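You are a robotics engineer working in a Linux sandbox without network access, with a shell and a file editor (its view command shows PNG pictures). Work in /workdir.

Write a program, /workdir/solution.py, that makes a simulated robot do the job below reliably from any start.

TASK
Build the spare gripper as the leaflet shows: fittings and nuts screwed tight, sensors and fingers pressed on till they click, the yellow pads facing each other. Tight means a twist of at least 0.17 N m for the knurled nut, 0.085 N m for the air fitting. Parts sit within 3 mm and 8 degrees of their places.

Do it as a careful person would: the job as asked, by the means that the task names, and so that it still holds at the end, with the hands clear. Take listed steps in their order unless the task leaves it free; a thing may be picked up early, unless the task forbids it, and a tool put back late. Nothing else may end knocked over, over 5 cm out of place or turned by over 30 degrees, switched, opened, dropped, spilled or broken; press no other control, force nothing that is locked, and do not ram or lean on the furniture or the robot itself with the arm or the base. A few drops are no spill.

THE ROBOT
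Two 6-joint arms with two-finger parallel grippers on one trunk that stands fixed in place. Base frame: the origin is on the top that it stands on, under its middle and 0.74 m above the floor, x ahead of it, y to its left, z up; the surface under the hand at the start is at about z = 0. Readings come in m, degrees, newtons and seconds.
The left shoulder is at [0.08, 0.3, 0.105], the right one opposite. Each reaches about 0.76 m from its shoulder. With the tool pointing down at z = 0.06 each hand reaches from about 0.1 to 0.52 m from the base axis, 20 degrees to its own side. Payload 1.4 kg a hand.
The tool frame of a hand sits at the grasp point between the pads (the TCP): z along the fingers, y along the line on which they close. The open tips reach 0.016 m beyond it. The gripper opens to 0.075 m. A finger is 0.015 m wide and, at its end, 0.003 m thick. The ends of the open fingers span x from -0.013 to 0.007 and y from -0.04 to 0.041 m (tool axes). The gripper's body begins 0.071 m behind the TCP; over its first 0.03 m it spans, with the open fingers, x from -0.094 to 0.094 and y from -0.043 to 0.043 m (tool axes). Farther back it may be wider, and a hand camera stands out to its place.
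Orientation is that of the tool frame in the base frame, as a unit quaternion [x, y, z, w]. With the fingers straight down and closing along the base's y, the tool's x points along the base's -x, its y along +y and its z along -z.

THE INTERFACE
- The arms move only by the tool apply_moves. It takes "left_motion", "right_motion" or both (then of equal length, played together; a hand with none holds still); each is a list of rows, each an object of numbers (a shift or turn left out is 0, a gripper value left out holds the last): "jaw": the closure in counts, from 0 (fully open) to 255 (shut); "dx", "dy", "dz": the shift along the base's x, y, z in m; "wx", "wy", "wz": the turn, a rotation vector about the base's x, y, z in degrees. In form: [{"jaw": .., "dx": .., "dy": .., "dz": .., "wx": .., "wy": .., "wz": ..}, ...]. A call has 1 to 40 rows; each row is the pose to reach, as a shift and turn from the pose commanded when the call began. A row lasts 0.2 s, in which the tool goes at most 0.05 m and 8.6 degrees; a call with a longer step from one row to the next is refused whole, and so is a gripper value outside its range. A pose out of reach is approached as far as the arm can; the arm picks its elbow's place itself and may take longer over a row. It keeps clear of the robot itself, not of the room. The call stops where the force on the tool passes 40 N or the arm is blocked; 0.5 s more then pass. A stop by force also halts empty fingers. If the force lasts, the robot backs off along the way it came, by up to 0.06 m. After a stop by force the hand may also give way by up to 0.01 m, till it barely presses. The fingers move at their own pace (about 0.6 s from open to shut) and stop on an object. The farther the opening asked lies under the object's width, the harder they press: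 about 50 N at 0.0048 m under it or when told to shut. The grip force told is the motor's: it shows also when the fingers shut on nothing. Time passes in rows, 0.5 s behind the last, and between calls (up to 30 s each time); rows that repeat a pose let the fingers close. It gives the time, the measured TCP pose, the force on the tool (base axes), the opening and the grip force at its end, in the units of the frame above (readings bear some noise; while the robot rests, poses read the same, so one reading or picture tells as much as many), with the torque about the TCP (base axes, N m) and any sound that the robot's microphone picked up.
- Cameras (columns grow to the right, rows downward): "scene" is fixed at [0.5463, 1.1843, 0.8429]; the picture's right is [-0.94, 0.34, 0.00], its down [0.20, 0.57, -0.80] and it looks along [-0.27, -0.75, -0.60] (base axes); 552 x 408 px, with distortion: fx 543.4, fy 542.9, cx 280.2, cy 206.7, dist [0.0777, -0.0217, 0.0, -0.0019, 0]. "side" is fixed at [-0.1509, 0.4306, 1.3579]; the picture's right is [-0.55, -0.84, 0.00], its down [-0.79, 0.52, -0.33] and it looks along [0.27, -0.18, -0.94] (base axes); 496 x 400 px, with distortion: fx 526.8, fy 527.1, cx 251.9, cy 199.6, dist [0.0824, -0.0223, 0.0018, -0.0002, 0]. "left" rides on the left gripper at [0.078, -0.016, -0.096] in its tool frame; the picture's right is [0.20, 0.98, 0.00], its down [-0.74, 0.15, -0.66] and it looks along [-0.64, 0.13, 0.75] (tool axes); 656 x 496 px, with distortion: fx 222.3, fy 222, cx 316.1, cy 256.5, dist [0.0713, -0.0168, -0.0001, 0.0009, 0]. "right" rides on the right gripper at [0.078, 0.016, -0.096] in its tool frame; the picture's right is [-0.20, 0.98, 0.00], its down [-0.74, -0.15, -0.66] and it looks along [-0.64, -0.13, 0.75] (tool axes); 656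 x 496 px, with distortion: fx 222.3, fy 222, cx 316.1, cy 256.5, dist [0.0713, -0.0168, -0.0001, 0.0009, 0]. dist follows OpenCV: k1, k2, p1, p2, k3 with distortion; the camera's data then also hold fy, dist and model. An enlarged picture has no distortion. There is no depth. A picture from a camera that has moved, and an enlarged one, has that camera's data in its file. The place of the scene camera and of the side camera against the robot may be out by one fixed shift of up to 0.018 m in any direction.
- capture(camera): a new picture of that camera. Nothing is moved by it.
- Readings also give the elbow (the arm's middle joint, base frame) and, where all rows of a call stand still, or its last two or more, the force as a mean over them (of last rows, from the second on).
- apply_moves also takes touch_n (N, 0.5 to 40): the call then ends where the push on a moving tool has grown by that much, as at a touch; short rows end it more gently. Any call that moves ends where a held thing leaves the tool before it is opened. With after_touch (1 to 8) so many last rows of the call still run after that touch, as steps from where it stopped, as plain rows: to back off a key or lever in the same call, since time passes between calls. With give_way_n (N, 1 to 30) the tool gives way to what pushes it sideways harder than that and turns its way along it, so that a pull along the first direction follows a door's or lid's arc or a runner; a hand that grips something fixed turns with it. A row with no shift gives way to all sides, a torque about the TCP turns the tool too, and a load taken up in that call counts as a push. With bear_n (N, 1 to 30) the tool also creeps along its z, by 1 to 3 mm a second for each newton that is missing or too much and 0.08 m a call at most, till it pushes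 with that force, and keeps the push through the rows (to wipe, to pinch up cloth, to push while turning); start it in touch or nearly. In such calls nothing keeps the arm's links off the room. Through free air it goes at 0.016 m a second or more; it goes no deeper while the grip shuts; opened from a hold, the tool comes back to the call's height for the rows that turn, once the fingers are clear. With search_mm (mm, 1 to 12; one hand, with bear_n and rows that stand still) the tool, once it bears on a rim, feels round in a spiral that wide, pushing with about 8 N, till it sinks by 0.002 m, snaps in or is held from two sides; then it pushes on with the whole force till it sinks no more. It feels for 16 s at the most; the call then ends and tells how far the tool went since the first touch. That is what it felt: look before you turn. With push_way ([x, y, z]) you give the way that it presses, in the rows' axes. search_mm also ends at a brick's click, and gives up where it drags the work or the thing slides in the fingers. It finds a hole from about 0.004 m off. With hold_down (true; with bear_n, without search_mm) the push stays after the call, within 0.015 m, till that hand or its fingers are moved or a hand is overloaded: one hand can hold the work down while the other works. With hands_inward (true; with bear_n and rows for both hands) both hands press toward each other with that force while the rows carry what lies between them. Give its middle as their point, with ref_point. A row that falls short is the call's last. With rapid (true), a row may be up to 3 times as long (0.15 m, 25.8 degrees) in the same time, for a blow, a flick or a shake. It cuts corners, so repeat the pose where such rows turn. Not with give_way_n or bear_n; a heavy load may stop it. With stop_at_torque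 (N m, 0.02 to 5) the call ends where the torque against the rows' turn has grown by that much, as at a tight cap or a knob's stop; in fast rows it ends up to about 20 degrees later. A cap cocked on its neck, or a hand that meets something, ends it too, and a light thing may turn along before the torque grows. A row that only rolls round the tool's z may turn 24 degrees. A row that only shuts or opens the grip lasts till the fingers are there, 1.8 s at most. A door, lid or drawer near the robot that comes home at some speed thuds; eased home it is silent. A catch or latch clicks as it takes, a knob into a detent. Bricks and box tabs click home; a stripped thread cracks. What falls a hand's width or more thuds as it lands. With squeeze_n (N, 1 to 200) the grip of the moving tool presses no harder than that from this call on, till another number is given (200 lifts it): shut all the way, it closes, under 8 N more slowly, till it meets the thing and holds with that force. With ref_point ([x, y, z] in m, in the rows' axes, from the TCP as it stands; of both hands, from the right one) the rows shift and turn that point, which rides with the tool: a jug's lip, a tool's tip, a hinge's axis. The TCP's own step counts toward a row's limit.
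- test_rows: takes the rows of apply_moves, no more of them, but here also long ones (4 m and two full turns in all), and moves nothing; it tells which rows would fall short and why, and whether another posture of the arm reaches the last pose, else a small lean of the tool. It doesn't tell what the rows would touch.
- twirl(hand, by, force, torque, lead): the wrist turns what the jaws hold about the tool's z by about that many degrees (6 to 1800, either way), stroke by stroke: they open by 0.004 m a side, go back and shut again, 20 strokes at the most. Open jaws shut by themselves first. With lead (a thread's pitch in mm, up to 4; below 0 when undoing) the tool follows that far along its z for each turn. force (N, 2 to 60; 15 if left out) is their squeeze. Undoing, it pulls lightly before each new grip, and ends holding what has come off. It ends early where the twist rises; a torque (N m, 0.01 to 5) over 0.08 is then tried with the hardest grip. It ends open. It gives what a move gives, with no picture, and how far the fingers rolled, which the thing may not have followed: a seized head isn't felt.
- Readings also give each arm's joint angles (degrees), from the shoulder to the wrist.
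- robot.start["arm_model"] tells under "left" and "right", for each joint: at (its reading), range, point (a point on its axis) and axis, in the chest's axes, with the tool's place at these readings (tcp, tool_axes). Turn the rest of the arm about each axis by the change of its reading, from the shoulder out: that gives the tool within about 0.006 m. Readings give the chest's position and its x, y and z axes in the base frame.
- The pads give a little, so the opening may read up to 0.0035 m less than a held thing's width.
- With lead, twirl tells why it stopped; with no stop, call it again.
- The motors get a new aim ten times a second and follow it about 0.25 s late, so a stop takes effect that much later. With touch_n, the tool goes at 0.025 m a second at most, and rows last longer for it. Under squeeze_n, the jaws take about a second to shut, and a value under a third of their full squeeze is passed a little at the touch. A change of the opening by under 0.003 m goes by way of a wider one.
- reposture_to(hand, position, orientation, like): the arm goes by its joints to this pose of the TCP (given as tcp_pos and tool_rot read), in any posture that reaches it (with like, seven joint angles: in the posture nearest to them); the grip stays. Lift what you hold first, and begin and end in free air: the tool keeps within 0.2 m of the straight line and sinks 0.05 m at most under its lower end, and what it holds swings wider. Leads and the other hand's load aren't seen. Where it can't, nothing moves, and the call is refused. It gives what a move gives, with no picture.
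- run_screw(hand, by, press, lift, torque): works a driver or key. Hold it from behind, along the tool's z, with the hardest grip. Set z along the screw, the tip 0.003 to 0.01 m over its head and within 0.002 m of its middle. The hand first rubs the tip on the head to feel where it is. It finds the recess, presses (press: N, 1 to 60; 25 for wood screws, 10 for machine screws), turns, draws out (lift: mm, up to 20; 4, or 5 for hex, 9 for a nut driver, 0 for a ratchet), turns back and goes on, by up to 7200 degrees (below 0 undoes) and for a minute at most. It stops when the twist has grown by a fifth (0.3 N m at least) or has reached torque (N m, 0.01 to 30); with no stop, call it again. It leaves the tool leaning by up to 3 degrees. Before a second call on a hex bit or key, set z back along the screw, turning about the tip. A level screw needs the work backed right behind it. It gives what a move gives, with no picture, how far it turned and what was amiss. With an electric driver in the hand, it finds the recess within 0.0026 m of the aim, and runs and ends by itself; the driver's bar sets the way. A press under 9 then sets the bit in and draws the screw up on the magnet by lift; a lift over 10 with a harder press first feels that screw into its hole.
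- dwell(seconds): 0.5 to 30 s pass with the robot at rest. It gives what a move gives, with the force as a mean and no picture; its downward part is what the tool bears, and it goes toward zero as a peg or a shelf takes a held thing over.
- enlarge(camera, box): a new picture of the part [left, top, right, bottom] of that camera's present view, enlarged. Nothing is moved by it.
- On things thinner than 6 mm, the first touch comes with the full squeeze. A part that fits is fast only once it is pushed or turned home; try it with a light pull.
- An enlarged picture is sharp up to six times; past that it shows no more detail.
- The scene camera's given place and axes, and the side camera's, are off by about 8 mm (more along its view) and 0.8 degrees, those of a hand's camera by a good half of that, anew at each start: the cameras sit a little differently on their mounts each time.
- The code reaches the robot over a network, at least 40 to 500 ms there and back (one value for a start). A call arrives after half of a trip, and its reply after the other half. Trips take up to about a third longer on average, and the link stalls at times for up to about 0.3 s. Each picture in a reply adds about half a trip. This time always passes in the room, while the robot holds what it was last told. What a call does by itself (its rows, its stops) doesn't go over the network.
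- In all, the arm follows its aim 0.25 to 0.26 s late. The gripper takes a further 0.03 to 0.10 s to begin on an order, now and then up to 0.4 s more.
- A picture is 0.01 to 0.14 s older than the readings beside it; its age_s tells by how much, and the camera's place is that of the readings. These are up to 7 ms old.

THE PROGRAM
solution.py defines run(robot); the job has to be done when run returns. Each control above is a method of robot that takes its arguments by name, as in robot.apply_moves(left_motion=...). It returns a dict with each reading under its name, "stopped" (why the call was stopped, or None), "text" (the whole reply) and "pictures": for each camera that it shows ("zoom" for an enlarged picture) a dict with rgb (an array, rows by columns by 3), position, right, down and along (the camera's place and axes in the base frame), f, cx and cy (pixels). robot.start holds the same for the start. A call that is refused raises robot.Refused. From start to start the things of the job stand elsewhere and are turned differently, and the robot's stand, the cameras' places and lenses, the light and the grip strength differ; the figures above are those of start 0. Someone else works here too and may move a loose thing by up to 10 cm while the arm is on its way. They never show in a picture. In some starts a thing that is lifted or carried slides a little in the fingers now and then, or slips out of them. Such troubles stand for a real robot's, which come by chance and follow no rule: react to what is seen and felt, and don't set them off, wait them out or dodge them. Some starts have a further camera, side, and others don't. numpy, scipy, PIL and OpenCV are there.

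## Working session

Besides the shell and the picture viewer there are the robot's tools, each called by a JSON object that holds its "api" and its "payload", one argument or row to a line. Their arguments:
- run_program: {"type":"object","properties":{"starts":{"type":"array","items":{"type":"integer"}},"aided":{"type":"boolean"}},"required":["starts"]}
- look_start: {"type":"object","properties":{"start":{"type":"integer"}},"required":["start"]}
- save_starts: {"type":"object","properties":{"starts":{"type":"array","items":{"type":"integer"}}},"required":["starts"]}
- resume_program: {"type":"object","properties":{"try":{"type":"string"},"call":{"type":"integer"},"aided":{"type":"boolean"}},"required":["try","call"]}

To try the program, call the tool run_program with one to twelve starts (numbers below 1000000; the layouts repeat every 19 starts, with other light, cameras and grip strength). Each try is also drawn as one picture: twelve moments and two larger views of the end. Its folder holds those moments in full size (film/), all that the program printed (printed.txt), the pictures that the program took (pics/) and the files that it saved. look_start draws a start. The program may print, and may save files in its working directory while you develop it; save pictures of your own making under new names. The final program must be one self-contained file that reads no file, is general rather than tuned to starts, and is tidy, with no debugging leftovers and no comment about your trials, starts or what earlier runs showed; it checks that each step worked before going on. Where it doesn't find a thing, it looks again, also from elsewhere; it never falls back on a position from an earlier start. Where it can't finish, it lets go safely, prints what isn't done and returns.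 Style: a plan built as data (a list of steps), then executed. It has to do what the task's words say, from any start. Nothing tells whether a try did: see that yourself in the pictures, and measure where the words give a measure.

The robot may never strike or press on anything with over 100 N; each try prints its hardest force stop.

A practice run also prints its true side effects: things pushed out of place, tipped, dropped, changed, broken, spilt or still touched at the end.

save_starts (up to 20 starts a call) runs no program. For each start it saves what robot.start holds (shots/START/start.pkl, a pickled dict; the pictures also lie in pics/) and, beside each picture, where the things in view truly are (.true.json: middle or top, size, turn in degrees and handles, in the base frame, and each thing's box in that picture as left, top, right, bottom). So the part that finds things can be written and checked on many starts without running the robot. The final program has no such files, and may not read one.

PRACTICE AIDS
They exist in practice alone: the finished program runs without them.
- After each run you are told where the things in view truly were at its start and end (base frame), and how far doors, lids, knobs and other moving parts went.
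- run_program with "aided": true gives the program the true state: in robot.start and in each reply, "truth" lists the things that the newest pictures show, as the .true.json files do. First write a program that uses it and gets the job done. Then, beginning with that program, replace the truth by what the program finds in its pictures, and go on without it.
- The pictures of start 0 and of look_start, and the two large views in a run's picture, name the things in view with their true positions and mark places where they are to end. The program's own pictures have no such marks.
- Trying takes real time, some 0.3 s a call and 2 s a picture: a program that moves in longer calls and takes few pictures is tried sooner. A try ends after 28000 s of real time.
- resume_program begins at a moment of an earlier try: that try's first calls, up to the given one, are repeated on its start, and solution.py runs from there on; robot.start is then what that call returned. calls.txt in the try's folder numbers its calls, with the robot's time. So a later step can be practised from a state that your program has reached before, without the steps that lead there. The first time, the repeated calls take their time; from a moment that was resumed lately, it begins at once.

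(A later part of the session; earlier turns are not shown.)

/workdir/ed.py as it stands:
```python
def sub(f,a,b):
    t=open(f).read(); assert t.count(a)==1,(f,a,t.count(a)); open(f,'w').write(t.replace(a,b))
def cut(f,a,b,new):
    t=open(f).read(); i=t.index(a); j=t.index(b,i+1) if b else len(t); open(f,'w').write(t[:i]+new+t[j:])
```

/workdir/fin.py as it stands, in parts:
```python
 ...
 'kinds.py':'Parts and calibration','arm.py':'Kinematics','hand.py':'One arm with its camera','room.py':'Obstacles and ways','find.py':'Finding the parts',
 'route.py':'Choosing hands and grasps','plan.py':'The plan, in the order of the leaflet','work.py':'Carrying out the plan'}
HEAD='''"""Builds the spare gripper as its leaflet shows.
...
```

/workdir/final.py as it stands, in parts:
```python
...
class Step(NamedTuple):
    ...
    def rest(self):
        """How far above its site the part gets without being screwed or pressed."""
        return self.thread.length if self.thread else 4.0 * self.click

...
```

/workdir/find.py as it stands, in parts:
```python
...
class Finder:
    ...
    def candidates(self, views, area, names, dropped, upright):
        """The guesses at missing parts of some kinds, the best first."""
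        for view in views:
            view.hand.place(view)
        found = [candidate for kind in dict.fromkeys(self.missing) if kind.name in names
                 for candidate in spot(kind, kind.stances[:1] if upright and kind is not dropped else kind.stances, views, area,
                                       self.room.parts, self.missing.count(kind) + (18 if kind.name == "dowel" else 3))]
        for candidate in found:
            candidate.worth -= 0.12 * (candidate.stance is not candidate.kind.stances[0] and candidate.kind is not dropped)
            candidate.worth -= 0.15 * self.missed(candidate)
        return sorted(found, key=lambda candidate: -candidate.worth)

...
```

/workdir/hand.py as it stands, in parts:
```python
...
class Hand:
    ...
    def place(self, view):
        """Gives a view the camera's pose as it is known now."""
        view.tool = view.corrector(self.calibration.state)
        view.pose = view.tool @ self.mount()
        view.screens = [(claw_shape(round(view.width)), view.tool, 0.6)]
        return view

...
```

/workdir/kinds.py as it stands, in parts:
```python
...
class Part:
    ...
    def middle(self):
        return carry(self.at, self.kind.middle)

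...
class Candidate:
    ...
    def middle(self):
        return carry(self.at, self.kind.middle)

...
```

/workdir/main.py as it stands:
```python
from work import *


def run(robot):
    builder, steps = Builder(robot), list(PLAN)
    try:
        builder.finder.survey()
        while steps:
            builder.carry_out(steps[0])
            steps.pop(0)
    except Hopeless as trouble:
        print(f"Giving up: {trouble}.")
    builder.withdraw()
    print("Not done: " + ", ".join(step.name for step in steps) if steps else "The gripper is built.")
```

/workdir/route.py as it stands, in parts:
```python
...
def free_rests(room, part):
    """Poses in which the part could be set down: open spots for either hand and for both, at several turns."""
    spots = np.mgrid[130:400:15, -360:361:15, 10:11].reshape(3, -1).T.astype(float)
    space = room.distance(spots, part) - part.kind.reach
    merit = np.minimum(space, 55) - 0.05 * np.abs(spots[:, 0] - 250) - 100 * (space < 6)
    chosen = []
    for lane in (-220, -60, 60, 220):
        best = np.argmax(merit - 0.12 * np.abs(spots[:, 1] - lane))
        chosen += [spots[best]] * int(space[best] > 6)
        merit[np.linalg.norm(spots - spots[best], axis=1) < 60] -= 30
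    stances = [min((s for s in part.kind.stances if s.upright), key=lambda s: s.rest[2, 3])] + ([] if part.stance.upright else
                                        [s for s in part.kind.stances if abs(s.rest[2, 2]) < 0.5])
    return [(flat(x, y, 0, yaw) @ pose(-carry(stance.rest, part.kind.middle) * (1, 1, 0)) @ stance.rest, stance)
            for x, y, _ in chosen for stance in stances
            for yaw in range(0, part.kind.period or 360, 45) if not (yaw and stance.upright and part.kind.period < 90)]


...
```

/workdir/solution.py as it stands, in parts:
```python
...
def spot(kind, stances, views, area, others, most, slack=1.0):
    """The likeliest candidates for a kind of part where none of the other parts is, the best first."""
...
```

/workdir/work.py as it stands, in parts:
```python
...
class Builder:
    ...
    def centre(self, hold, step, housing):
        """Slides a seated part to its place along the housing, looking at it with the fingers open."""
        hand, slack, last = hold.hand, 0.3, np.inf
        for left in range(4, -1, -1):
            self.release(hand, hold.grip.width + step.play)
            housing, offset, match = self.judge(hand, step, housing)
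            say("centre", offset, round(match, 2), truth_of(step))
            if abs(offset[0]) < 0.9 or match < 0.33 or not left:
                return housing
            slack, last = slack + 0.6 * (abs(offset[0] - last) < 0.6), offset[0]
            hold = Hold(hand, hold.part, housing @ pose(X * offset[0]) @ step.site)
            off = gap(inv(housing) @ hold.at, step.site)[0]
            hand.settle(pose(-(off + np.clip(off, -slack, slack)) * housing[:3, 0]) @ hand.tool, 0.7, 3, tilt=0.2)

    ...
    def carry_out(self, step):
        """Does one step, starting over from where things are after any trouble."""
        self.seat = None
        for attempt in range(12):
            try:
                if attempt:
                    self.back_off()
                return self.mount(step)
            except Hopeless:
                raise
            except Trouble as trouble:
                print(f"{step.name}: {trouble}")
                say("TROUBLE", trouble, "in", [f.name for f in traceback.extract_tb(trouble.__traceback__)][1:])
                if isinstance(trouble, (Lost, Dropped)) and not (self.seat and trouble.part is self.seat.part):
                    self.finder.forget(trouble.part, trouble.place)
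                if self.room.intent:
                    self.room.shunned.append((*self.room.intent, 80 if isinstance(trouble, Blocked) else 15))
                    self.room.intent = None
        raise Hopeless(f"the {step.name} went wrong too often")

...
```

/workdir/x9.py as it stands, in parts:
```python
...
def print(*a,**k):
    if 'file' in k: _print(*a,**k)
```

```bash
cd /workdir && mkdir -p old/ctx14 && cp $(cat modules.txt) main.py old/ctx14/ && python3 - <<'E'
from ed import *
sub('work.py',"off + np.clip(off, -slack, slack)","off + np.clip(3 * off, -slack, slack)")
sub('work.py',"""            except Trouble as trouble:
                print(f"{step.name}: {trouble}")""","""            except (Trouble, ValueError, IndexError) as trouble:
                print(f"{step.name}: {trouble}")""")
sub('main.py',"except Hopeless as trouble:","except (Trouble, ValueError, IndexError) as trouble:")
sub('find.py',"""        found = [candidate for kind in dict.fromkeys(self.missing) if kind.name in names
                 for candidate in spot(kind, kind.stances[:1] if upright and kind is not dropped else kind.stances, views, area,
                                       self.room.parts, self.missing.count(kind) + (18 if kind.name == "dowel" else 3))]
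""","""        found = []
        for kind in dict.fromkeys(self.missing):
            if kind.name in names:
                stances = kind.stances[:1] if upright and kind is not dropped else kind.stances
                count = self.missing.count(kind) + (18 if kind.name == "dowel" else 3)
                found += spot(kind, stances, views, area, self.room.parts, count)
""")
E
./fin.py; awk 'length>128{print FILENAME": "FNR": "length}' solution.py; sed -n 1,30p solution.py
```

```text
unused total in overlay
unused total in overlay
unused score in sweep
unused score in sweep
undefined set()
2170 lines; long: [1448]
solution.py: 337: 130
solution.py: 518: 129
solution.py: 624: 130
solution.py: 868: 130
solution.py: 916: 130
solution.py: 1448: 131
solution.py: 1675: 129
"""Builds the spare gripper as its leaflet shows.

The hand cameras find the parts by colour and edges, and calibrate the soft arms on the way. Each step of PLAN picks a
part, brings it over its site, lowers it while one picture shows both part and housing, screws or presses it home and
checks it. After any trouble the step starts over from where things are. Lengths are in mm, angles in degrees.
"""
from collections import namedtuple
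from contextlib import suppress
from functools import cached_property, lru_cache
from operator import attrgetter
from typing import NamedTuple

import cv2
import numpy as np
from scipy.spatial import ConvexHull
from scipy.spatial.transform import Rotation

X, Y, Z = np.eye(3)


def unit(v):
    return np.asarray(v, float) / max(np.linalg.norm(v), 1e-12)


def turn(vector):
    """Rotation matrix of a rotation vector in degrees."""
    return cv2.Rodrigues(np.radians(np.asarray(vector, float)))[0]


def angles(rot):
```

```bash
cd /workdir && for n in 337 518 624 868 916 1448 1675; do sed -n "$((n-1)),$((n+1))p" solution.py; echo ---; done
```

```text
    pixels, (u, v) = edges.pixels[::len(edges.pixels) // 300 + 1], edges.normals[::len(edges.pixels) // 300 + 1].T
    scores = (sample(grain, pixels - corner + shifts[:, None], cv2.BORDER_CONSTANT) * np.c_[u * u - v * v, 2 * u * v]).sum((1, 2))
    places = []
---
        total = sum(odds.values()) + 0.1
        self.shares = {coat: (255 * sum(odds[name] for name in names) / total).astype(np.uint8) for coat, names in COATS.items()}
        glare = np.clip((view.rgb.min(2) - 205.0) * 8, 0, 255).astype(np.uint8)
---
                j, y, x = np.unravel_index(local.argmax(), local.shape)
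                poses.append(flat(area[0] + (left + x) * self.step, area[2] + (top + y) * self.step, 0, self.yaws[j]) @ self.rest)
                local[np.abs(wrap(self.yaws - self.yaws[j])) < 25] = 0
---
            if guesses[0].worth > 0.2 and not any(map(guesses[0].clashes, others)):
                spots.append((score + guesses[0].worth, [c for c in guesses[:2] if c.views and c.worth > 0.8 * guesses[0].worth]))
    spots.sort(key=lambda pair: -pair[0])
---
        roll = np.arctan2(dot(ahead, -tools[..., :3, 1]), dot(ahead, -tools[..., :3, 0]))
        joints = np.concatenate([bearing, upper, fore - upper, pitch - fore, np.arcsin(dot(back, -across).clip(-1, 1)), roll], -1)
        points = np.stack([0 * out + self.foot, shoulder, elbow, knuckle, wrist, wrist], -2)
---
        """How often a part of this kind was looked for in vain at this place."""
        return sum(kind is candidate.kind and np.linalg.norm(place[:2] - candidate.middle[:2]) < 12 for kind, place in self.misses)

---
    if (grip.merged(here) + grip.merged(ends[0][2])).min() > RELAY:
        ends += [(at, stance, grasp_costs(room, part.kind, at, 10, grip.opening, part)) for at, stance in free_rests(room, part)]
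        onward = np.r_[0, np.full(len(ends) - 1, np.inf)]
---
```

```bash
cd /workdir && python3 - <<'E'
from ed import *
sub('find.py',"""        return sum(kind is candidate.kind and np.linalg.norm(place[:2] - candidate.middle[:2]) < 12 for kind, place in self.misses)""",
"""        places = [place for kind, place in self.misses if kind is candidate.kind]
        return sum(np.linalg.norm(place[:2] - candidate.middle[:2]) < 12 for place in places)""")
sub('route.py',"""    stances = [min((s for s in part.kind.stances if s.upright), key=lambda s: s.rest[2, 3])] + ([] if part.stance.upright else
                                        [s for s in part.kind.stances if abs(s.rest[2, 2]) < 0.5])
""","""    stances = [min((s for s in part.kind.stances if s.upright), key=lambda s: s.rest[2, 3])]
    if not part.stance.upright:
        stances += [s for s in part.kind.stances if abs(s.rest[2, 2]) < 0.5]
""")
E
./fin.py
```

```text
unused total in overlay
unused total in overlay
unused score in sweep
unused score in sweep
undefined set()
2172 lines; long: []
```

{"api": "run_program", "payload": {
  "starts": [316,317,318,319,320,321,322,323,324,325,326,327]
}}

```text
start 316: the program ran to its end; ended at 1361 s after 970 calls; force stops 0; side effects: none; picture: runs/037_start316/film.png
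truly, at the start (base frame, m): gripper housing middle [0.352, 0.186, 0.03], turned -79.0 degrees; pinion middle [0.339, 0.024, 0.013], turned -92.0 degrees; gripper cover middle [0.426, 0.453, 0.016], turned -95.0 degrees; toothed jaw middle [0.32, 0.533, 0.018], turned 176.0 degrees; dowel pin middle [0.409, -0.18, 0.014], turned -163.0 degrees; toothed jaw middle [0.289, 0.374, 0.018], turned 116.0 degrees; dowel pin middle [0.278, -0.193, 0.014], turned -32.0 degrees; gripper finger middle [0.183, 0.353, 0.034], turned -1.0 degrees; knurled nut middle [0.196, -0.101, 0.009], turned -173.0 degrees; air fitting middle [0.208, 0.004, 0.018], turned -145.0 degrees; jaw sensor middle [0.484, 0.123, 0.024], turned 72.0 degrees; gripper finger middle [0.462, 0.309, 0.034], turned -2.0 degrees; knurled nut middle [0.145, 0.005, 0.009], turned -121.0 degrees; air fitting middle [0.463, -0.097, 0.018], turned -36.0 degrees; jaw sensor middle [0.262, -0.079, 0.024], turned 21.0 degrees; cover rest middle [0.426, 0.453, 0.006], turned -95.0 degrees
truly, at the end (base frame, m): gripper housing middle [0.352, 0.186, 0.03], turned -78.0 degrees; pinion middle [0.354, 0.187, 0.039], turned -123.0 degrees; gripper cover middle [0.353, 0.188, 0.042], turned 102.0 degrees; toothed jaw middle [0.373, 0.181, 0.044], turned 102.0 degrees; dowel pin middle [0.351, 0.114, 0.04], turned -121.0 degrees; toothed jaw middle [0.335, 0.195, 0.044], turned -78.0 degrees; dowel pin middle [0.357, 0.26, 0.04], turned -4.0 degrees; gripper finger middle [0.369, 0.156, 0.082], turned 102.0 degrees; knurled nut middle [0.382, 0.12, 0.055], turned -171.0 degrees; air fitting middle [0.306, 0.152, 0.048], turned -148.0 degrees; jaw sensor middle [0.4, 0.222, 0.044], turned 175.0 degrees; gripper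 finger middle [0.339, 0.221, 0.082], turned -78.0 degrees; knurled nut middle [0.326, 0.254, 0.055], turned -58.0 degrees; air fitting middle [0.296, 0.201, 0.048], turned 48.0 degrees; jaw sensor middle [0.41, 0.173, 0.044], turned 2.0 degrees; cover rest middle [0.426, 0.453, 0.006], turned -95.0 degrees
The gripper is built.

start 317: the program ran to its end; ended at 1172 s after 855 calls; force stops 0; side effects: none; picture: runs/037_start317/film.png
truly, at the start (base frame, m): gripper housing middle [0.264, 0.083, 0.03], turned -39.0 degrees; pinion middle [0.443, 0.097, 0.013], turned -124.0 degrees; gripper cover middle [0.433, 0.34, 0.016], turned -61.0 degrees; toothed jaw middle [0.315, 0.447, 0.018], turned -59.0 degrees; dowel pin middle [0.207, -0.255, 0.014], turned -11.0 degrees; toothed jaw middle [0.303, 0.342, 0.018], turned -135.0 degrees; dowel pin middle [0.255, -0.236, 0.014], turned -41.0 degrees; gripper finger middle [0.539, 0.423, 0.034], turned -178.0 degrees; knurled nut middle [0.253, -0.34, 0.009], turned 8.0 degrees; air fitting middle [0.513, 0.119, 0.018], turned 16.0 degrees; jaw sensor middle [0.506, 0.024, 0.024], turned -82.0 degrees; gripper finger middle [0.453, 0.21, 0.034], turned -143.0 degrees; knurled nut middle [0.471, -0.322, 0.009], turned -6.0 degrees; air fitting middle [0.27, -0.109, 0.018], turned 152.0 degrees; jaw sensor middle [0.435, -0.077, 0.024], turned 64.0 degrees; cover rest middle [0.433, 0.34, 0.006], turned -61.0 degrees
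truly, at the end (base frame, m): gripper housing middle [0.26, 0.083, 0.03], turned -43.0 degrees; pinion middle [0.262, 0.085, 0.039], turned -179.0 degrees; gripper cover middle [0.262, 0.085, 0.042], turned -43.0 degrees; toothed jaw middle [0.243, 0.079, 0.044], turned -43.0 degrees; dowel pin middle [0.222, 0.147, 0.04], turned -25.0 degrees; toothed jaw middle [0.281, 0.092, 0.044], turned 137.0 degrees; dowel pin middle [0.302, 0.023, 0.04], turned 67.0 degrees; gripper finger middle [0.292, 0.068, 0.082], turned 137.0 degrees; knurled nut middle [0.2, 0.123, 0.055], turned 96.0 degrees; air fitting middle [0.207, 0.062, 0.048], turned -112.0 degrees; jaw sensor middle [0.279, 0.14, 0.044], turned 25.0 degrees; gripper finger middle [0.232, 0.103, 0.082], turned -42.0 degrees; knurled nut middle [0.324, 0.047, 0.055], turned 31.0 degrees; air fitting middle [0.244, 0.028, 0.048], turned -173.0 degrees; jaw sensor middle [0.316, 0.106, 0.044], turned 127.0 degrees; cover rest middle [0.433, 0.34, 0.006], turned -61.0 degrees
The gripper is built.

start 318: the program ran to its end; ended at 1448 s after 770 calls; force stops 0; side effects: none; picture: runs/037_start318/film.png
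truly, at the start (base frame, m): gripper housing middle [0.287, 0.223, 0.03], turned -96.0 degrees; pinion middle [0.408, -0.032, 0.013], turned 31.0 degrees; gripper cover middle [0.269, 0.44, 0.016], turned -68.0 degrees; toothed jaw middle [0.36, 0.069, 0.018], turned 11.0 degrees; dowel pin middle [0.086, 0.038, 0.014], turned -41.0 degrees; toothed jaw middle [0.144, 0.136, 0.018], turned -98.0 degrees; dowel pin middle [0.417, 0.211, 0.014], turned -122.0 degrees; gripper finger middle [-0.003, 0.42, 0.034], turned 105.0 degrees; knurled nut middle [0.246, 0.065, 0.009], turned 128.0 degrees; air fitting middle [0.128, -0.01, 0.018], turned 13.0 degrees; jaw sensor middle [0.365, -0.218, 0.024], turned -9.0 degrees; gripper finger middle [0.134, 0.542, 0.034], turned 94.0 degrees; knurled nut middle [0.058, 0.159, 0.009], turned -67.0 degrees; air fitting middle [0.201, 0.069, 0.018], turned 8.0 degrees; jaw sensor middle [0.12, 0.037, 0.024], turned -155.0 degrees; cover rest middle [0.269, 0.44, 0.006], turned -68.0 degrees
truly, at the end (base frame, m): gripper housing middle [0.288, 0.222, 0.03], turned -95.0 degrees; pinion middle [0.29, 0.222, 0.039], turned 71.0 degrees; gripper cover middle [0.29, 0.222, 0.042], turned 84.0 degrees; toothed jaw middle [0.307, 0.21, 0.044], turned 85.0 degrees; dowel pin middle [0.315, 0.291, 0.04], turned 44.0 degrees; toothed jaw middle [0.274, 0.234, 0.044], turned -95.0 degrees; dowel pin middle [0.266, 0.153, 0.04], turned -54.0 degrees; gripper finger middle [0.295, 0.187, 0.082], turned 85.0 degrees; knurled nut middle [0.298, 0.15, 0.055], turned 143.0 degrees; air fitting middle [0.239, 0.252, 0.048], turned 59.0 degrees; jaw sensor middle [0.345, 0.242, 0.044], turned 61.0 degrees; gripper finger middle [0.286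, 0.257, 0.082], turned -96.0 degrees; knurled nut middle [0.283, 0.294, 0.055], turned -32.0 degrees; air fitting middle [0.234, 0.202, 0.048], turned -17.0 degrees; jaw sensor middle [0.34, 0.192, 0.044], turned -145.0 degrees; cover rest middle [0.269, 0.44, 0.006], turned -68.0 degrees
The gripper is built.

start 319: the program ran to its end; ended at 1641 s after 1028 calls; force stops 0; side effects: none; picture: runs/037_start319/film.png
truly, at the start (base frame, m): gripper housing middle [0.358, 0.004, 0.03], turned 64.0 degrees; pinion middle [0.508, -0.122, 0.013], turned 48.0 degrees; gripper cover middle [0.414, 0.239, 0.016], turned -116.0 degrees; toothed jaw middle [0.282, 0.34, 0.018], turned 121.0 degrees; dowel pin middle [0.227, -0.242, 0.014], turned 10.0 degrees; toothed jaw middle [0.299, -0.143, 0.018], turned 11.0 degrees; dowel pin middle [0.491, -0.068, 0.014], turned 74.0 degrees; gripper finger middle [0.195, 0.279, 0.034], turned 126.0 degrees; knurled nut middle [0.535, -0.3, 0.009], turned 175.0 degrees; air fitting middle [0.209, -0.092, 0.018], turned 160.0 degrees; jaw sensor middle [0.187, -0.17, 0.024], turned -138.0 degrees; gripper finger middle [0.224, 0.152, 0.034], turned -137.0 degrees; knurled nut middle [0.285, -0.397, 0.009], turned 32.0 degrees; air fitting middle [0.362, -0.367, 0.018], turned 134.0 degrees; jaw sensor middle [0.506, -0.199, 0.024], turned -59.0 degrees; pin holder middle [0.403, -0.27, 0.013], turned -90.0 degrees
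truly, at the end (base frame, m): gripper housing middle [0.359, 0.01, 0.03], turned 54.0 degrees; pinion middle [0.357, 0.011, 0.039], turned 27.0 degrees; gripper cover middle [0.357, 0.012, 0.042], turned 53.0 degrees; toothed jaw middle [0.349, 0.03, 0.044], turned -127.0 degrees; dowel pin middle [0.414, 0.058, 0.04], turned 168.0 degrees; toothed jaw middle [0.365, -0.007, 0.044], turned 54.0 degrees; dowel pin middle [0.301, -0.035, 0.04], turned -7.0 degrees; gripper finger middle [0.372, 0.044, 0.082], turned -127.0 degrees; knurled nut middle [0.326, -0.054, 0.055], turned 38.0 degrees; air fitting middle [0.416, -0.001, 0.048], turned -154.0 degrees; jaw sensor middle [0.33, 0.062, 0.044], turned 7.0 degrees; gripper finger middle [0.342, -0.022, 0.082], turned 54.0 degrees; knurled nut middle [0.388, 0.077, 0.055], turned 116.0 degrees; air fitting middle [0.386, -0.041, 0.048], turned -76.0 degrees; jaw sensor middle [0.301, 0.022, 0.044], turned -52.0 degrees; heat sink middle [0.283, 0.458, 0.027], turned -86.0 degrees
The gripper is built.

start 320: the program ran to its end; ended at 1169 s after 876 calls; force stops 0; side effects: none; picture: runs/037_start320/film.png
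truly, at the start (base frame, m): gripper housing middle [0.332, 0.068, 0.03], turned -91.0 degrees; pinion middle [0.548, -0.272, 0.013], turned 22.0 degrees; gripper cover middle [0.371, 0.346, 0.016], turned -80.0 degrees; toothed jaw middle [0.227, 0.364, 0.018], turned -24.0 degrees; dowel pin middle [0.439, 0.173, 0.014], turned 156.0 degrees; toothed jaw middle [0.458, 0.329, 0.018], turned 74.0 degrees; dowel pin middle [0.475, -0.033, 0.014], turned 62.0 degrees; gripper finger middle [0.156, 0.427, 0.034], turned 24.0 degrees; knurled nut middle [0.215, 0.066, 0.009], turned -110.0 degrees; air fitting middle [0.179, -0.168, 0.018], turned -14.0 degrees; jaw sensor middle [0.156, 0.086, 0.024], turned 164.0 degrees; gripper finger middle [0.175, 0.182, 0.034], turned 170.0 degrees; knurled nut middle [0.305, -0.195, 0.009], turned -124.0 degrees; air fitting middle [0.388, -0.053, 0.018], turned -93.0 degrees; jaw sensor middle [0.363, -0.288, 0.024], turned -109.0 degrees; cover rest middle [0.371, 0.346, 0.006], turned -80.0 degrees
truly, at the end (base frame, m): gripper housing middle [0.332, 0.068, 0.03], turned -90.0 degrees; pinion middle [0.335, 0.068, 0.039], turned 111.0 degrees; gripper cover middle [0.334, 0.067, 0.042], turned -90.0 degrees; toothed jaw middle [0.317, 0.078, 0.044], turned -90.0 degrees; dowel pin middle [0.317, -0.003, 0.04], turned 111.0 degrees; toothed jaw middle [0.352, 0.057, 0.044], turned 90.0 degrees; dowel pin middle [0.353, 0.139, 0.04], turned 18.0 degrees; gripper finger middle [0.327, 0.102, 0.082], turned -91.0 degrees; knurled nut middle [0.349, -0.003, 0.055], turned -90.0 degrees; air fitting middle [0.281, 0.093, 0.048], turned 138.0 degrees; jaw sensor middle [0.387, 0.043, 0.044], turned 103.0 degrees; gripper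 finger middle [0.343, 0.033, 0.082], turned 90.0 degrees; knurled nut middle [0.321, 0.139, 0.055], turned -46.0 degrees; air fitting middle [0.281, 0.043, 0.048], turned 8.0 degrees; jaw sensor middle [0.387, 0.093, 0.044], turned 56.0 degrees; cover rest middle [0.371, 0.346, 0.006], turned -80.0 degrees
pinion: the pinion isn't where it was
The gripper is built.

start 321: the program ran to its end; ended at 1439 s after 879 calls; force stops 0; side effects: none; picture: runs/037_start321/film.png
truly, at the start (base frame, m): gripper housing middle [0.243, 0.215, 0.03], turned 93.0 degrees; pinion middle [0.302, -0.009, 0.013], turned 154.0 degrees; gripper cover middle [0.368, 0.345, 0.016], turned -90.0 degrees; toothed jaw middle [0.223, 0.102, 0.018], turned -3.0 degrees; dowel pin middle [0.176, 0.04, 0.014], turned -103.0 degrees; toothed jaw middle [0.197, 0.379, 0.018], turned 180.0 degrees; dowel pin middle [0.341, -0.005, 0.014], turned 61.0 degrees; gripper finger middle [0.203, 0.509, 0.034], turned 67.0 degrees; knurled nut middle [0.498, -0.13, 0.009], turned -159.0 degrees; air fitting middle [0.448, -0.151, 0.018], turned -155.0 degrees; jaw sensor middle [0.22, -0.072, 0.024], turned 4.0 degrees; gripper finger middle [0.151, 0.411, 0.01], turned -6.0 degrees; knurled nut middle [0.349, 0.072, 0.009], turned -101.0 degrees; air fitting middle [0.409, 0.076, 0.018], turned 95.0 degrees; jaw sensor middle [0.183, -0.201, 0.024], turned 145.0 degrees; cover rest middle [0.368, 0.345, 0.006], turned -90.0 degrees
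truly, at the end (base frame, m): gripper housing middle [0.244, 0.216, 0.03], turned 95.0 degrees; pinion middle [0.241, 0.216, 0.039], turned 146.0 degrees; gripper cover middle [0.241, 0.216, 0.042], turned 94.0 degrees; toothed jaw middle [0.259, 0.207, 0.044], turned 95.0 degrees; dowel pin middle [0.229, 0.144, 0.04], turned -143.0 degrees; toothed jaw middle [0.223, 0.225, 0.044], turned -85.0 degrees; dowel pin middle [0.253, 0.288, 0.04], turned 110.0 degrees; gripper finger middle [0.251, 0.181, 0.082], turned 94.0 degrees; knurled nut middle [0.261, 0.146, 0.055], turned 121.0 degrees; air fitting middle [0.297, 0.195, 0.048], turned -141.0 degrees; jaw sensor middle [0.187, 0.237, 0.044], turned 69.0 degrees; gripper finger middle [0.231, 0.25, 0.082], turned -85.0 degrees; knurled nut middle [0.222, 0.285, 0.055], turned -73.0 degrees; air fitting middle [0.293, 0.245, 0.048], turned 175.0 degrees; jaw sensor middle [0.191, 0.187, 0.044], turned 75.0 degrees; cover rest middle [0.368, 0.345, 0.006], turned -90.0 degrees
The gripper is built.

start 322: the program ran to its end; ended at 1359 s after 908 calls; force stops 0; side effects: none; picture: runs/037_start322/film.png
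truly, at the start (base frame, m): gripper housing middle [0.367, 0.09, 0.03], turned -179.0 degrees; pinion middle [0.484, -0.121, 0.013], turned 1.0 degrees; gripper cover middle [0.467, 0.35, 0.016], turned -80.0 degrees; toothed jaw middle [0.365, 0.328, 0.018], turned 76.0 degrees; dowel pin middle [0.345, -0.201, 0.014], turned 32.0 degrees; toothed jaw middle [0.265, 0.346, 0.018], turned 170.0 degrees; dowel pin middle [0.519, -0.074, 0.014], turned -158.0 degrees; gripper finger middle [0.208, 0.203, 0.034], turned -88.0 degrees; knurled nut middle [0.352, -0.316, 0.009], turned 180.0 degrees; air fitting middle [0.319, -0.246, 0.018], turned 85.0 degrees; jaw sensor middle [0.306, -0.105, 0.024], turned -134.0 degrees; gripper finger middle [0.203, 0.453, 0.034], turned -83.0 degrees; knurled nut middle [0.367, -0.042, 0.009], turned -92.0 degrees; air fitting middle [0.32, -0.16, 0.018], turned 27.0 degrees; jaw sensor middle [0.142, 0.042, 0.024], turned -46.0 degrees; cover rest middle [0.467, 0.35, 0.006], turned -80.0 degrees
truly, at the end (base frame, m): gripper housing middle [0.367, 0.091, 0.03], turned -179.0 degrees; pinion middle [0.367, 0.088, 0.039], turned -14.0 degrees; gripper cover middle [0.368, 0.088, 0.042], turned 2.0 degrees; toothed jaw middle [0.357, 0.071, 0.044], turned 1.0 degrees; dowel pin middle [0.439, 0.073, 0.04], turned 80.0 degrees; toothed jaw middle [0.376, 0.106, 0.044], turned -179.0 degrees; dowel pin middle [0.296, 0.105, 0.04], turned -128.0 degrees; gripper finger middle [0.332, 0.08, 0.082], turned 2.0 degrees; knurled nut middle [0.438, 0.104, 0.055], turned -67.0 degrees; air fitting middle [0.391, 0.143, 0.048], turned 172.0 degrees; jaw sensor middle [0.343, 0.036, 0.044], turned 166.0 degrees; gripper finger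 middle [0.401, 0.097, 0.082], turned -179.0 degrees; knurled nut middle [0.297, 0.073, 0.055], turned -130.0 degrees; air fitting middle [0.341, 0.142, 0.048], turned 94.0 degrees; jaw sensor middle [0.393, 0.037, 0.044], turned -105.0 degrees; pin holder middle [0.403, -0.17, 0.013], turned -90.0 degrees
pinion: the pinion isn't where it was
The gripper is built.

start 323: the program ran to its end; ended at 909 s after 524 calls; force stops 0; side effects: none; picture: runs/037_start323/film.png
truly, at the start (base frame, m): gripper housing middle [0.363, 0.182, 0.03], turned -91.0 degrees; pinion middle [0.295, 0.058, 0.013], turned 160.0 degrees; gripper cover middle [0.439, 0.409, 0.016], turned -98.0 degrees; toothed jaw middle [0.187, 0.452, 0.018], turned -20.0 degrees; dowel pin middle [0.23, -0.189, 0.014], turned 55.0 degrees; toothed jaw middle [0.483, 0.263, 0.018], turned -89.0 degrees; dowel pin middle [0.2, -0.091, 0.014], turned 20.0 degrees; gripper finger middle [0.429, 0.571, 0.034], turned -34.0 degrees; knurled nut middle [0.298, -0.066, 0.009], turned 117.0 degrees; air fitting middle [0.251, 0.104, 0.018], turned -146.0 degrees; jaw sensor middle [0.501, 0.181, 0.024], turned 33.0 degrees; gripper finger middle [0.34, 0.368, 0.034], turned 63.0 degrees; knurled nut middle [0.226, 0.21, 0.009], turned 99.0 degrees; air fitting middle [0.526, -0.066, 0.018], turned 160.0 degrees; jaw sensor middle [0.386, 0.047, 0.024], turned 122.0 degrees; cover rest middle [0.439, 0.409, 0.006], turned -98.0 degrees
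truly, at the end (base frame, m): gripper housing middle [0.362, 0.181, 0.03], turned -90.0 degrees; gripper cover middle [0.367, 0.221, 0.064], turned 123.0 degrees; toothed jaw middle [0.382, 0.171, 0.044], turned 90.0 degrees; dowel pin middle [0.383, 0.252, 0.04], turned -7.0 degrees; toothed jaw middle [0.348, 0.19, 0.044], turned -91.0 degrees; dowel pin middle [0.346, 0.11, 0.04], turned 48.0 degrees; gripper finger middle [0.429, 0.571, 0.034], turned -34.0 degrees; knurled nut middle [0.298, -0.066, 0.009], turned 117.0 degrees; air fitting middle [0.311, 0.157, 0.048], turned -130.0 degrees; jaw sensor middle [0.501, 0.181, 0.024], turned 33.0 degrees; gripper finger middle [0.34, 0.368, 0.034], turned 63.0 degrees; knurled nut middle [0.226, 0.21, 0.009], turned 99.0 degrees; air fitting middle [0.311, 0.207, 0.048], turned -130.0 degrees; jaw sensor middle [0.386, 0.047, 0.024], turned 122.0 degrees; cover rest middle [0.439, 0.409, 0.006], turned -98.0 degrees; pin holder middle [0.403, -0.07, 0.013], turned -90.0 degrees
cover: the cover has left the fingers
Giving up: the cover can't be found.
Not done: cover, first knurled nut, second knurled nut, first sensor, second sensor, first finger, second finger

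start 324: the program ran to its end; ended at 1256 s after 943 calls; force stops 0; side effects: none; picture: runs/037_start324/film.png
truly, at the start (base frame, m): gripper housing middle [0.39, 0.03, 0.03], turned -179.0 degrees; pinion middle [0.513, -0.206, 0.013], turned 94.0 degrees; gripper cover middle [0.483, 0.229, 0.016], turned -82.0 degrees; toothed jaw middle [0.436, 0.379, 0.018], turned -129.0 degrees; dowel pin middle [0.478, -0.073, 0.014], turned -164.0 degrees; toothed jaw middle [0.3, 0.21, 0.018], turned -108.0 degrees; dowel pin middle [0.315, -0.268, 0.014], turned -79.0 degrees; gripper finger middle [0.203, 0.01, 0.034], turned 5.0 degrees; knurled nut middle [0.324, -0.379, 0.009], turned -79.0 degrees; air fitting middle [0.277, -0.325, 0.018], turned -46.0 degrees; jaw sensor middle [0.401, -0.073, 0.024], turned 116.0 degrees; gripper finger middle [0.231, 0.224, 0.034], turned -139.0 degrees; knurled nut middle [0.261, -0.086, 0.009], turned 161.0 degrees; air fitting middle [0.243, -0.238, 0.018], turned 84.0 degrees; jaw sensor middle [0.382, -0.156, 0.024], turned -24.0 degrees; pin holder middle [0.403, -0.27, 0.013], turned -90.0 degrees
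truly, at the end (base frame, m): gripper housing middle [0.388, 0.032, 0.03], turned -177.0 degrees; pinion middle [0.388, 0.029, 0.039], turned 23.0 degrees; gripper cover middle [0.387, 0.029, 0.042], turned 4.0 degrees; toothed jaw middle [0.378, 0.012, 0.044], turned 3.0 degrees; dowel pin middle [0.46, 0.016, 0.04], turned -160.0 degrees; toothed jaw middle [0.396, 0.047, 0.044], turned -176.0 degrees; dowel pin middle [0.316, 0.043, 0.04], turned -105.0 degrees; gripper finger middle [0.353, 0.02, 0.082], turned 4.0 degrees; knurled nut middle [0.458, 0.048, 0.055], turned 70.0 degrees; air fitting middle [0.41, 0.085, 0.048], turned 38.0 degrees; jaw sensor middle [0.416, -0.021, 0.044], turned 45.0 degrees; gripper finger middle [0.421, 0.039, 0.082], turned -176.0 degrees; knurled nut middle [0.318, 0.011, 0.055], turned -130.0 degrees; air fitting middle [0.36, 0.082, 0.048], turned -125.0 degrees; jaw sensor middle [0.366, -0.024, 0.044], turned -67.0 degrees; heat sink middle [0.283, 0.458, 0.027], turned -86.0 degrees
The gripper is built.

start 325: the program ran to its end; ended at 1502 s after 907 calls; force stops 0; side effects: none; picture: runs/037_start325/film.png
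truly, at the start (base frame, m): gripper housing middle [0.276, 0.004, 0.03], turned 73.0 degrees; pinion middle [0.405, -0.069, 0.013], turned 113.0 degrees; gripper cover middle [0.405, 0.227, 0.016], turned -85.0 degrees; toothed jaw middle [0.197, 0.245, 0.018], turned 4.0 degrees; dowel pin middle [0.174, -0.221, 0.014], turned -32.0 degrees; toothed jaw middle [0.457, 0.39, 0.018], turned 141.0 degrees; dowel pin middle [0.363, -0.371, 0.014], turned 20.0 degrees; gripper finger middle [0.239, 0.156, 0.034], turned 162.0 degrees; knurled nut middle [0.307, -0.135, 0.009], turned 35.0 degrees; air fitting middle [0.304, -0.191, 0.018], turned 103.0 degrees; jaw sensor middle [0.263, -0.267, 0.024], turned -92.0 degrees; gripper finger middle [0.304, 0.294, 0.034], turned -160.0 degrees; knurled nut middle [0.587, -0.25, 0.009], turned -50.0 degrees; air fitting middle [0.195, -0.32, 0.018], turned 110.0 degrees; jaw sensor middle [0.311, -0.308, 0.024], turned -47.0 degrees; pin holder middle [0.4, -0.304, 0.013], turned -110.0 degrees
truly, at the end (base frame, m): gripper housing middle [0.276, 0.005, 0.03], turned 73.0 degrees; pinion middle [0.274, 0.005, 0.039], turned 156.0 degrees; gripper cover middle [0.273, 0.006, 0.042], turned -106.0 degrees; toothed jaw middle [0.26, 0.02, 0.044], turned -107.0 degrees; dowel pin middle [0.311, 0.068, 0.04], turned 147.0 degrees; toothed jaw middle [0.287, -0.009, 0.044], turned 73.0 degrees; dowel pin middle [0.236, -0.058, 0.04], turned -178.0 degrees; gripper finger middle [0.276, 0.04, 0.082], turned -107.0 degrees; knurled nut middle [0.281, 0.077, 0.055], turned -17.0 degrees; air fitting middle [0.333, 0.014, 0.048], turned -162.0 degrees; jaw sensor middle [0.217, -0.004, 0.044], turned -48.0 degrees; gripper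 finger middle [0.271, -0.03, 0.082], turned 74.0 degrees; knurled nut middle [0.267, -0.067, 0.055], turned 35.0 degrees; air fitting middle [0.318, -0.034, 0.048], turned -115.0 degrees; jaw sensor middle [0.231, 0.044, 0.044], turned -36.0 degrees; heat sink middle [0.283, 0.458, 0.027], turned -86.0 degrees
first toothed jaw: the rack isn't where it was
The gripper is built.

start 326: the program ran to its end; ended at 1245 s after 837 calls; force stops 0; side effects: none; picture: runs/037_start326/film.png
truly, at the start (base frame, m): gripper housing middle [0.336, -0.096, 0.03], turned -95.0 degrees; pinion middle [0.397, 0.062, 0.013], turned 70.0 degrees; gripper cover middle [0.375, 0.179, 0.016], turned -109.0 degrees; toothed jaw middle [0.216, 0.017, 0.018], turned -67.0 degrees; dowel pin middle [0.475, -0.073, 0.014], turned -149.0 degrees; toothed jaw middle [0.462, 0.337, 0.018], turned 178.0 degrees; dowel pin middle [0.421, -0.395, 0.014], turned 22.0 degrees; gripper finger middle [0.091, 0.105, 0.034], turned -115.0 degrees; knurled nut middle [0.073, -0.125, 0.009], turned -49.0 degrees; air fitting middle [0.193, -0.081, 0.018], turned 42.0 degrees; jaw sensor middle [0.454, -0.157, 0.024], turned -93.0 degrees; gripper finger middle [0.211, 0.328, 0.034], turned 54.0 degrees; knurled nut middle [0.22, -0.181, 0.009], turned 113.0 degrees; air fitting middle [0.452, -0.198, 0.018], turned 162.0 degrees; jaw sensor middle [0.165, -0.158, 0.024], turned -130.0 degrees; pin holder middle [0.353, -0.27, 0.013], turned -90.0 degrees
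truly, at the end (base frame, m): gripper housing middle [0.336, -0.096, 0.03], turned -95.0 degrees; pinion middle [0.339, -0.096, 0.039], turned -144.0 degrees; gripper cover middle [0.34, -0.095, 0.042], turned -95.0 degrees; toothed jaw middle [0.323, -0.085, 0.044], turned -95.0 degrees; dowel pin middle [0.363, -0.027, 0.04], turned 130.0 degrees; toothed jaw middle [0.355, -0.107, 0.044], turned 85.0 degrees; dowel pin middle [0.315, -0.165, 0.04], turned 48.0 degrees; gripper finger middle [0.335, -0.061, 0.082], turned -94.0 degrees; knurled nut middle [0.331, -0.024, 0.055], turned 58.0 degrees; air fitting middle [0.283, -0.116, 0.048], turned 44.0 degrees; jaw sensor middle [0.393, -0.075, 0.044], turned -129.0 degrees; gripper finger middle [0.344, -0.13, 0.082], turned 85.0 degrees; knurled nut middle [0.347, -0.168, 0.055], turned 143.0 degrees; air fitting middle [0.287, -0.066, 0.048], turned -61.0 degrees; jaw sensor middle [0.389, -0.125, 0.044], turned -122.0 degrees; heat sink middle [0.233, 0.458, 0.027], turned -86.0 degrees
The gripper is built.

start 327: the program ran to its end; ended at 1292 s after 942 calls; force stops 0; side effects: none; picture: runs/037_start327/film.png
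truly, at the start (base frame, m): gripper housing middle [0.294, -0.209, 0.03], turned 169.0 degrees; pinion middle [0.349, -0.095, 0.013], turned 176.0 degrees; gripper cover middle [0.33, 0.067, 0.016], turned -93.0 degrees; toothed jaw middle [0.19, -0.01, 0.018], turned -123.0 degrees; dowel pin middle [0.38, -0.325, 0.014], turned 123.0 degrees; toothed jaw middle [0.235, 0.182, 0.018], turned 32.0 degrees; dowel pin middle [0.251, -0.53, 0.014], turned 62.0 degrees; gripper finger middle [0.094, -0.064, 0.034], turned -51.0 degrees; knurled nut middle [0.387, -0.367, 0.009], turned -61.0 degrees; air fitting middle [0.169, -0.385, 0.018], turned 62.0 degrees; jaw sensor middle [0.105, -0.465, 0.024], turned -45.0 degrees; gripper finger middle [0.32, 0.194, 0.034], turned -127.0 degrees; knurled nut middle [0.151, -0.267, 0.009], turned -161.0 degrees; air fitting middle [0.144, -0.19, 0.018], turned -47.0 degrees; jaw sensor middle [0.217, -0.386, 0.024], turned -74.0 degrees; orange load plug middle [0.348, 0.309, 0.028], turned 0.0 degrees
truly, at the end (base frame, m): gripper housing middle [0.292, -0.21, 0.03], turned 175.0 degrees; pinion middle [0.292, -0.213, 0.039], turned 140.0 degrees; gripper cover middle [0.292, -0.212, 0.042], turned 175.0 degrees; toothed jaw middle [0.303, -0.196, 0.044], turned 175.0 degrees; dowel pin middle [0.36, -0.237, 0.04], turned 177.0 degrees; toothed jaw middle [0.279, -0.229, 0.044], turned -5.0 degrees; dowel pin middle [0.222, -0.189, 0.04], turned 146.0 degrees; gripper finger middle [0.326, -0.208, 0.082], turned 174.0 degrees; knurled nut middle [0.22, -0.22, 0.055], turned 57.0 degrees; air fitting middle [0.272, -0.157, 0.048], turned -137.0 degrees; jaw sensor middle [0.312, -0.267, 0.044], turned 69.0 degrees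; gripper finger middle [0.255, -0.217, 0.082], turned -5.0 degrees; knurled nut middle [0.363, -0.205, 0.055], turned -101.0 degrees; air fitting middle [0.321, -0.161, 0.048], turned -135.0 degrees; jaw sensor middle [0.262, -0.262, 0.044], turned -4.0 degrees; heat sink middle [0.183, 0.308, 0.027], turned -86.0 degrees
second toothed jaw: the right hand doesn't get to its place
second toothed jaw: the right hand doesn't get to its place
second toothed jaw: the second toothed jaw isn't seen in its place
second knurled nut: there is no clear way for the right arm
second knurled nut: the left hand doesn't get to its place
The gripper is built.
```

```bash
cd /workdir && ls runs/037_start323 runs/037_start323/film && ls runs/037_start323/pics | tail -80 | head -30 && grep -n "left the\|leaves\|slip" runs/037_start323/calls.txt | head; sed -n 395,430p runs/037_start323/calls.txt | cut -c1-200
```

```text
runs/037_start323:
calls.txt
film
film.png
pics
printed.txt
solution.py

runs/037_start323/film:
00_0s.png
01_23s.png
02_89s.png
03_115s.png
04_167s.png
05_214s.png
06_301s.png
07_375s.png
08_524s.png
09_654s.png
10_857s.png
11_909s.png
485_zoom.json
485_zoom.png
487_zoom.json
487_zoom.png
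489_zoom.json
489_zoom.png
491_zoom.json
491_zoom.png
494_zoom.json
494_zoom.png
496_zoom.json
496_zoom.png
498_zoom.json
498_zoom.png
500_zoom.json
500_zoom.png
502_zoom.json
502_zoom.png
505_zoom.json
505_zoom.png
507_zoom.json
507_zoom.png
509_zoom.json
509_zoom.png
512_zoom.json
512_zoom.png
514_zoom.json
514_zoom.png
517_zoom.json
517_zoom.png
395 580.5 s enlarge
396 585.5 s apply_moves
397 585.8 s enlarge
398 587.2 s apply_moves
399 588.2 s apply_moves
400 589.6 s apply_moves
401 589.8 s enlarge
402 591.2 s apply_moves
403 592.8 s apply_moves
404 594.0 s apply_moves
405 594.9 s apply_moves
406 595.2 s enlarge
407 601.4 s apply_moves
408 602.5 s apply_moves
409 603.9 s apply_moves
410 612.1 s apply_moves
411 612.3 s enlarge
412 614.5 s apply_moves
413 614.7 s enlarge
414 620.3 s apply_moves
415 620.5 s enlarge
416 622.6 s apply_moves
417 622.9 s enlarge
418 634.4 s apply_moves
419 638.7 s apply_moves
420 638.9 s enlarge
421 643.3 s apply_moves
422 646.4 s apply_moves
423 646.7 s enlarge
424 649.4 s apply_moves
425 649.7 s enlarge
426 653.6 s apply_moves
427 653.9 s enlarge
428 656.8 s apply_moves
429 657.0 s enlarge
430 660.2 s apply_moves
```

View /workdir/runs/037_start323/film.png

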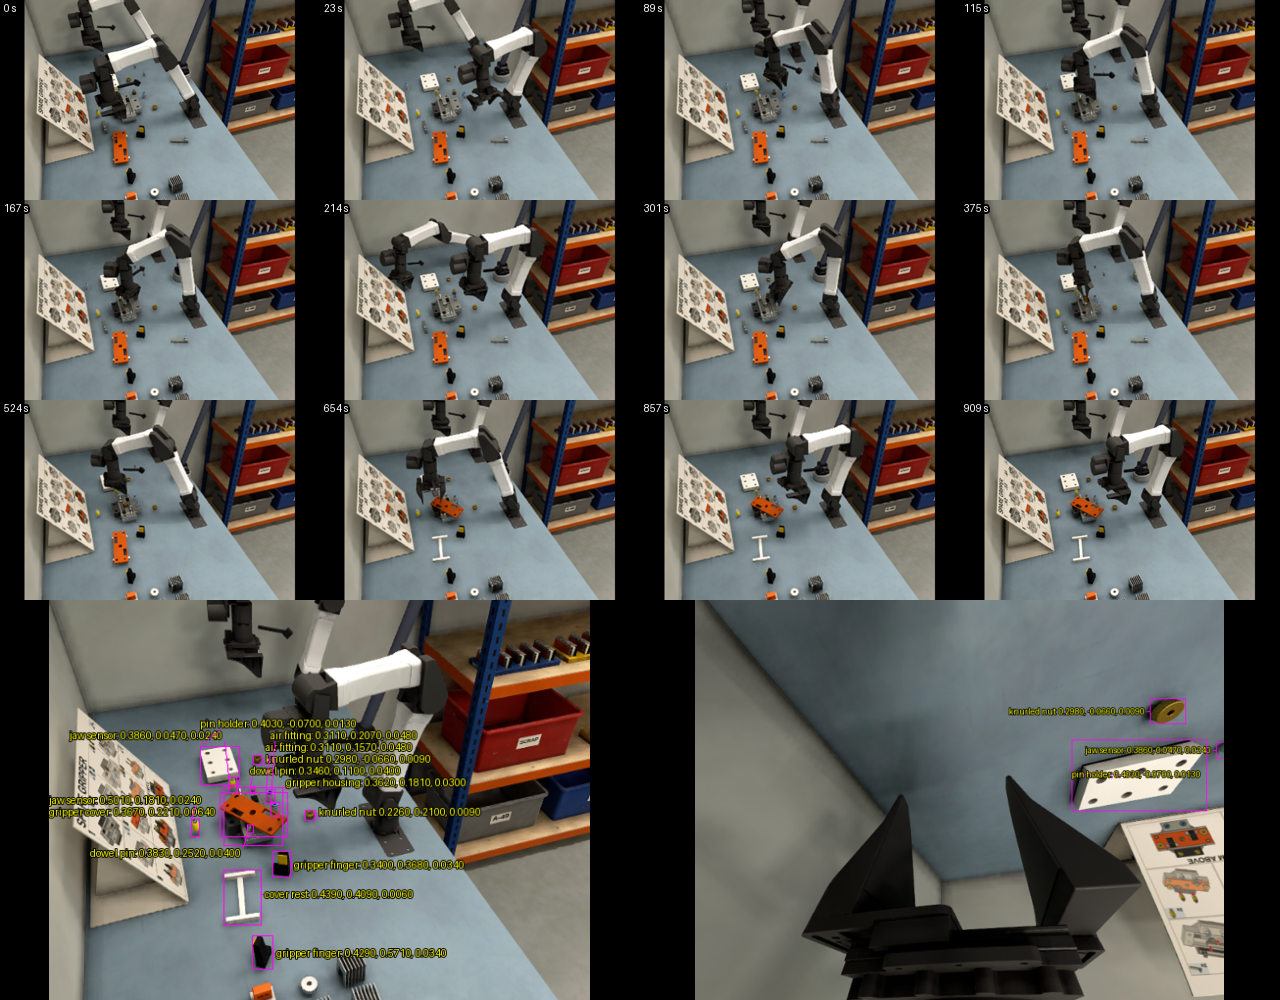

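```bash
cd /workdir && grep -H "left the fingers" runs/0{26,27,28,30,31,32,33,35,36,37}_*/printed.txt 2>/dev/null | cut -c1-150; for d in runs/0{27,30,31,36}_*; do grep -H -B3 "TROUBLE.*left the fingers" $d/log.txt 2>/dev/null | sed -E 's/ +/ /g' | cut -c1-230; done; ls runs | cut -c1-3 | uniq -c | tail -14 | tr '\n' ' '
```

```text
runs/027_start102/printed.txt:first toothed jaw: the rack has left the fingers
runs/027_start110/printed.txt:first knurled nut: the nut has left the fingers
runs/030_start149/printed.txt:first toothed jaw: the rack has left the fingers
runs/031_start153/printed.txt:first toothed jaw: the rack has left the fingers
runs/036_start304/printed.txt:cover: the cover has left the fingers
runs/037_start323/printed.txt:cover: the cover has left the fingers
runs/027_start102/log.txt-[494 707s] held 0.46 news [-1.75 -0.64 0.65 1.7 -0.99 0.78] surprise 8.2 taken [-1.58 -0.43 0.42 1.04 -0.69 0.59]
runs/027_start102/log.txt-[494 707s] travel left 7 2.0 [269.37 153.87 100.87]
runs/027_start102/log.txt-[495 710s] STOP left stopped in row 7 (left hand): the held thing left the tool; the commanded pose is now the measured one
runs/027_start102/log.txt:[495 710s] TROUBLE the rack has left the fingers in ['mount', 'fetch', 'approach', 'travel', 'swing', 'play']
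runs/027_start110/log.txt-[524 763s] held 0.73 news [-2.21 -0.7 2.01 0.58 -1.63 -0. ] surprise 4.1 taken [-0.69 -0.24 0.02 0.05 -1.03 -0.02]
runs/027_start110/log.txt-[524 763s] travel right 1 6.5 [189.62 -60.05 51.37]
runs/027_start110/log.txt-[526 767s] held 0.7 news [-2.54 -0.8 2.39 0.64 -1.54 -0. ] surprise 4.6 taken [-0.78 -0.27 0.04 0.04 -0.93 -0.02]
runs/027_start110/log.txt:[528 771s] TROUBLE the nut has left the fingers in ['mount', 'fetch', 'set_down', 'shift', 'play']
runs/030_start149/log.txt-[264 385s] held 0.57 news [ 0.15 -0.1 -1.57 0.32 0.08 -0.36] surprise 2.8 taken [-0.37 -0.09 -0.54 0.28 0.16 -0.33]
runs/030_start149/log.txt-[264 385s] travel left 7 2.0 [315.35 106.96 99.58]
runs/030_start149/log.txt-[265 388s] STOP left stopped in row 7 (left hand): the held thing left the tool; the commanded pose is now the measured one
runs/030_start149/log.txt:[265 388s] TROUBLE the rack has left the fingers in ['mount', 'fetch', 'approach', 'travel', 'swing', 'play']
runs/031_start153/log.txt-[290 423s] see rack [ 0.09 1.23 1.05 -0.1 -0.18 0.16] 0.48 0.62
runs/031_start153/log.txt-[290 423s] at grasp [-0.37 0.91 -0.63 -0.25 0.23 0.19] true [-2.6 -1.9] yaw -108.0 tilt 0
runs/031_start153/log.txt-[291 424s] gripped p [310.65 235.81 40.24] lag [ 0.4 0. -0.1] f [-0.1 0.1 0.8] tq [ 0.03 -0.02 0.04] w 7.9 g 52 
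runs/031_start153/log.txt:[293 426s] TROUBLE the rack has left the fingers in ['mount', 'fetch', 'pick', 'line', 'shift', 'play']
runs/036_start304/log.txt-[414 704s] held 0.76 news [-0.64 -0.19 -0.97 0.52 0.01 0.13] surprise 2.2 taken [-0.8 -0.11 -0.63 0.12 -0.07 0.12]
runs/036_start304/log.txt-[414 704s] travel left 4 2.0 [364.13 182.22 102.43]
runs/036_start304/log.txt-[415 707s] STOP left stopped in row 8 (left hand): the held thing left the tool; the commanded pose is now the measured one
runs/036_start304/log.txt:[415 707s] TROUBLE the cover has left the fingers in ['mount', 'fetch', 'approach', 'travel', 'swing', 'play']
      6 024      10 025       1 026      10 027       1 028       8 029      12 030      12 031      12 032       8 033       6 034       1 035      12 036      12 037 
```

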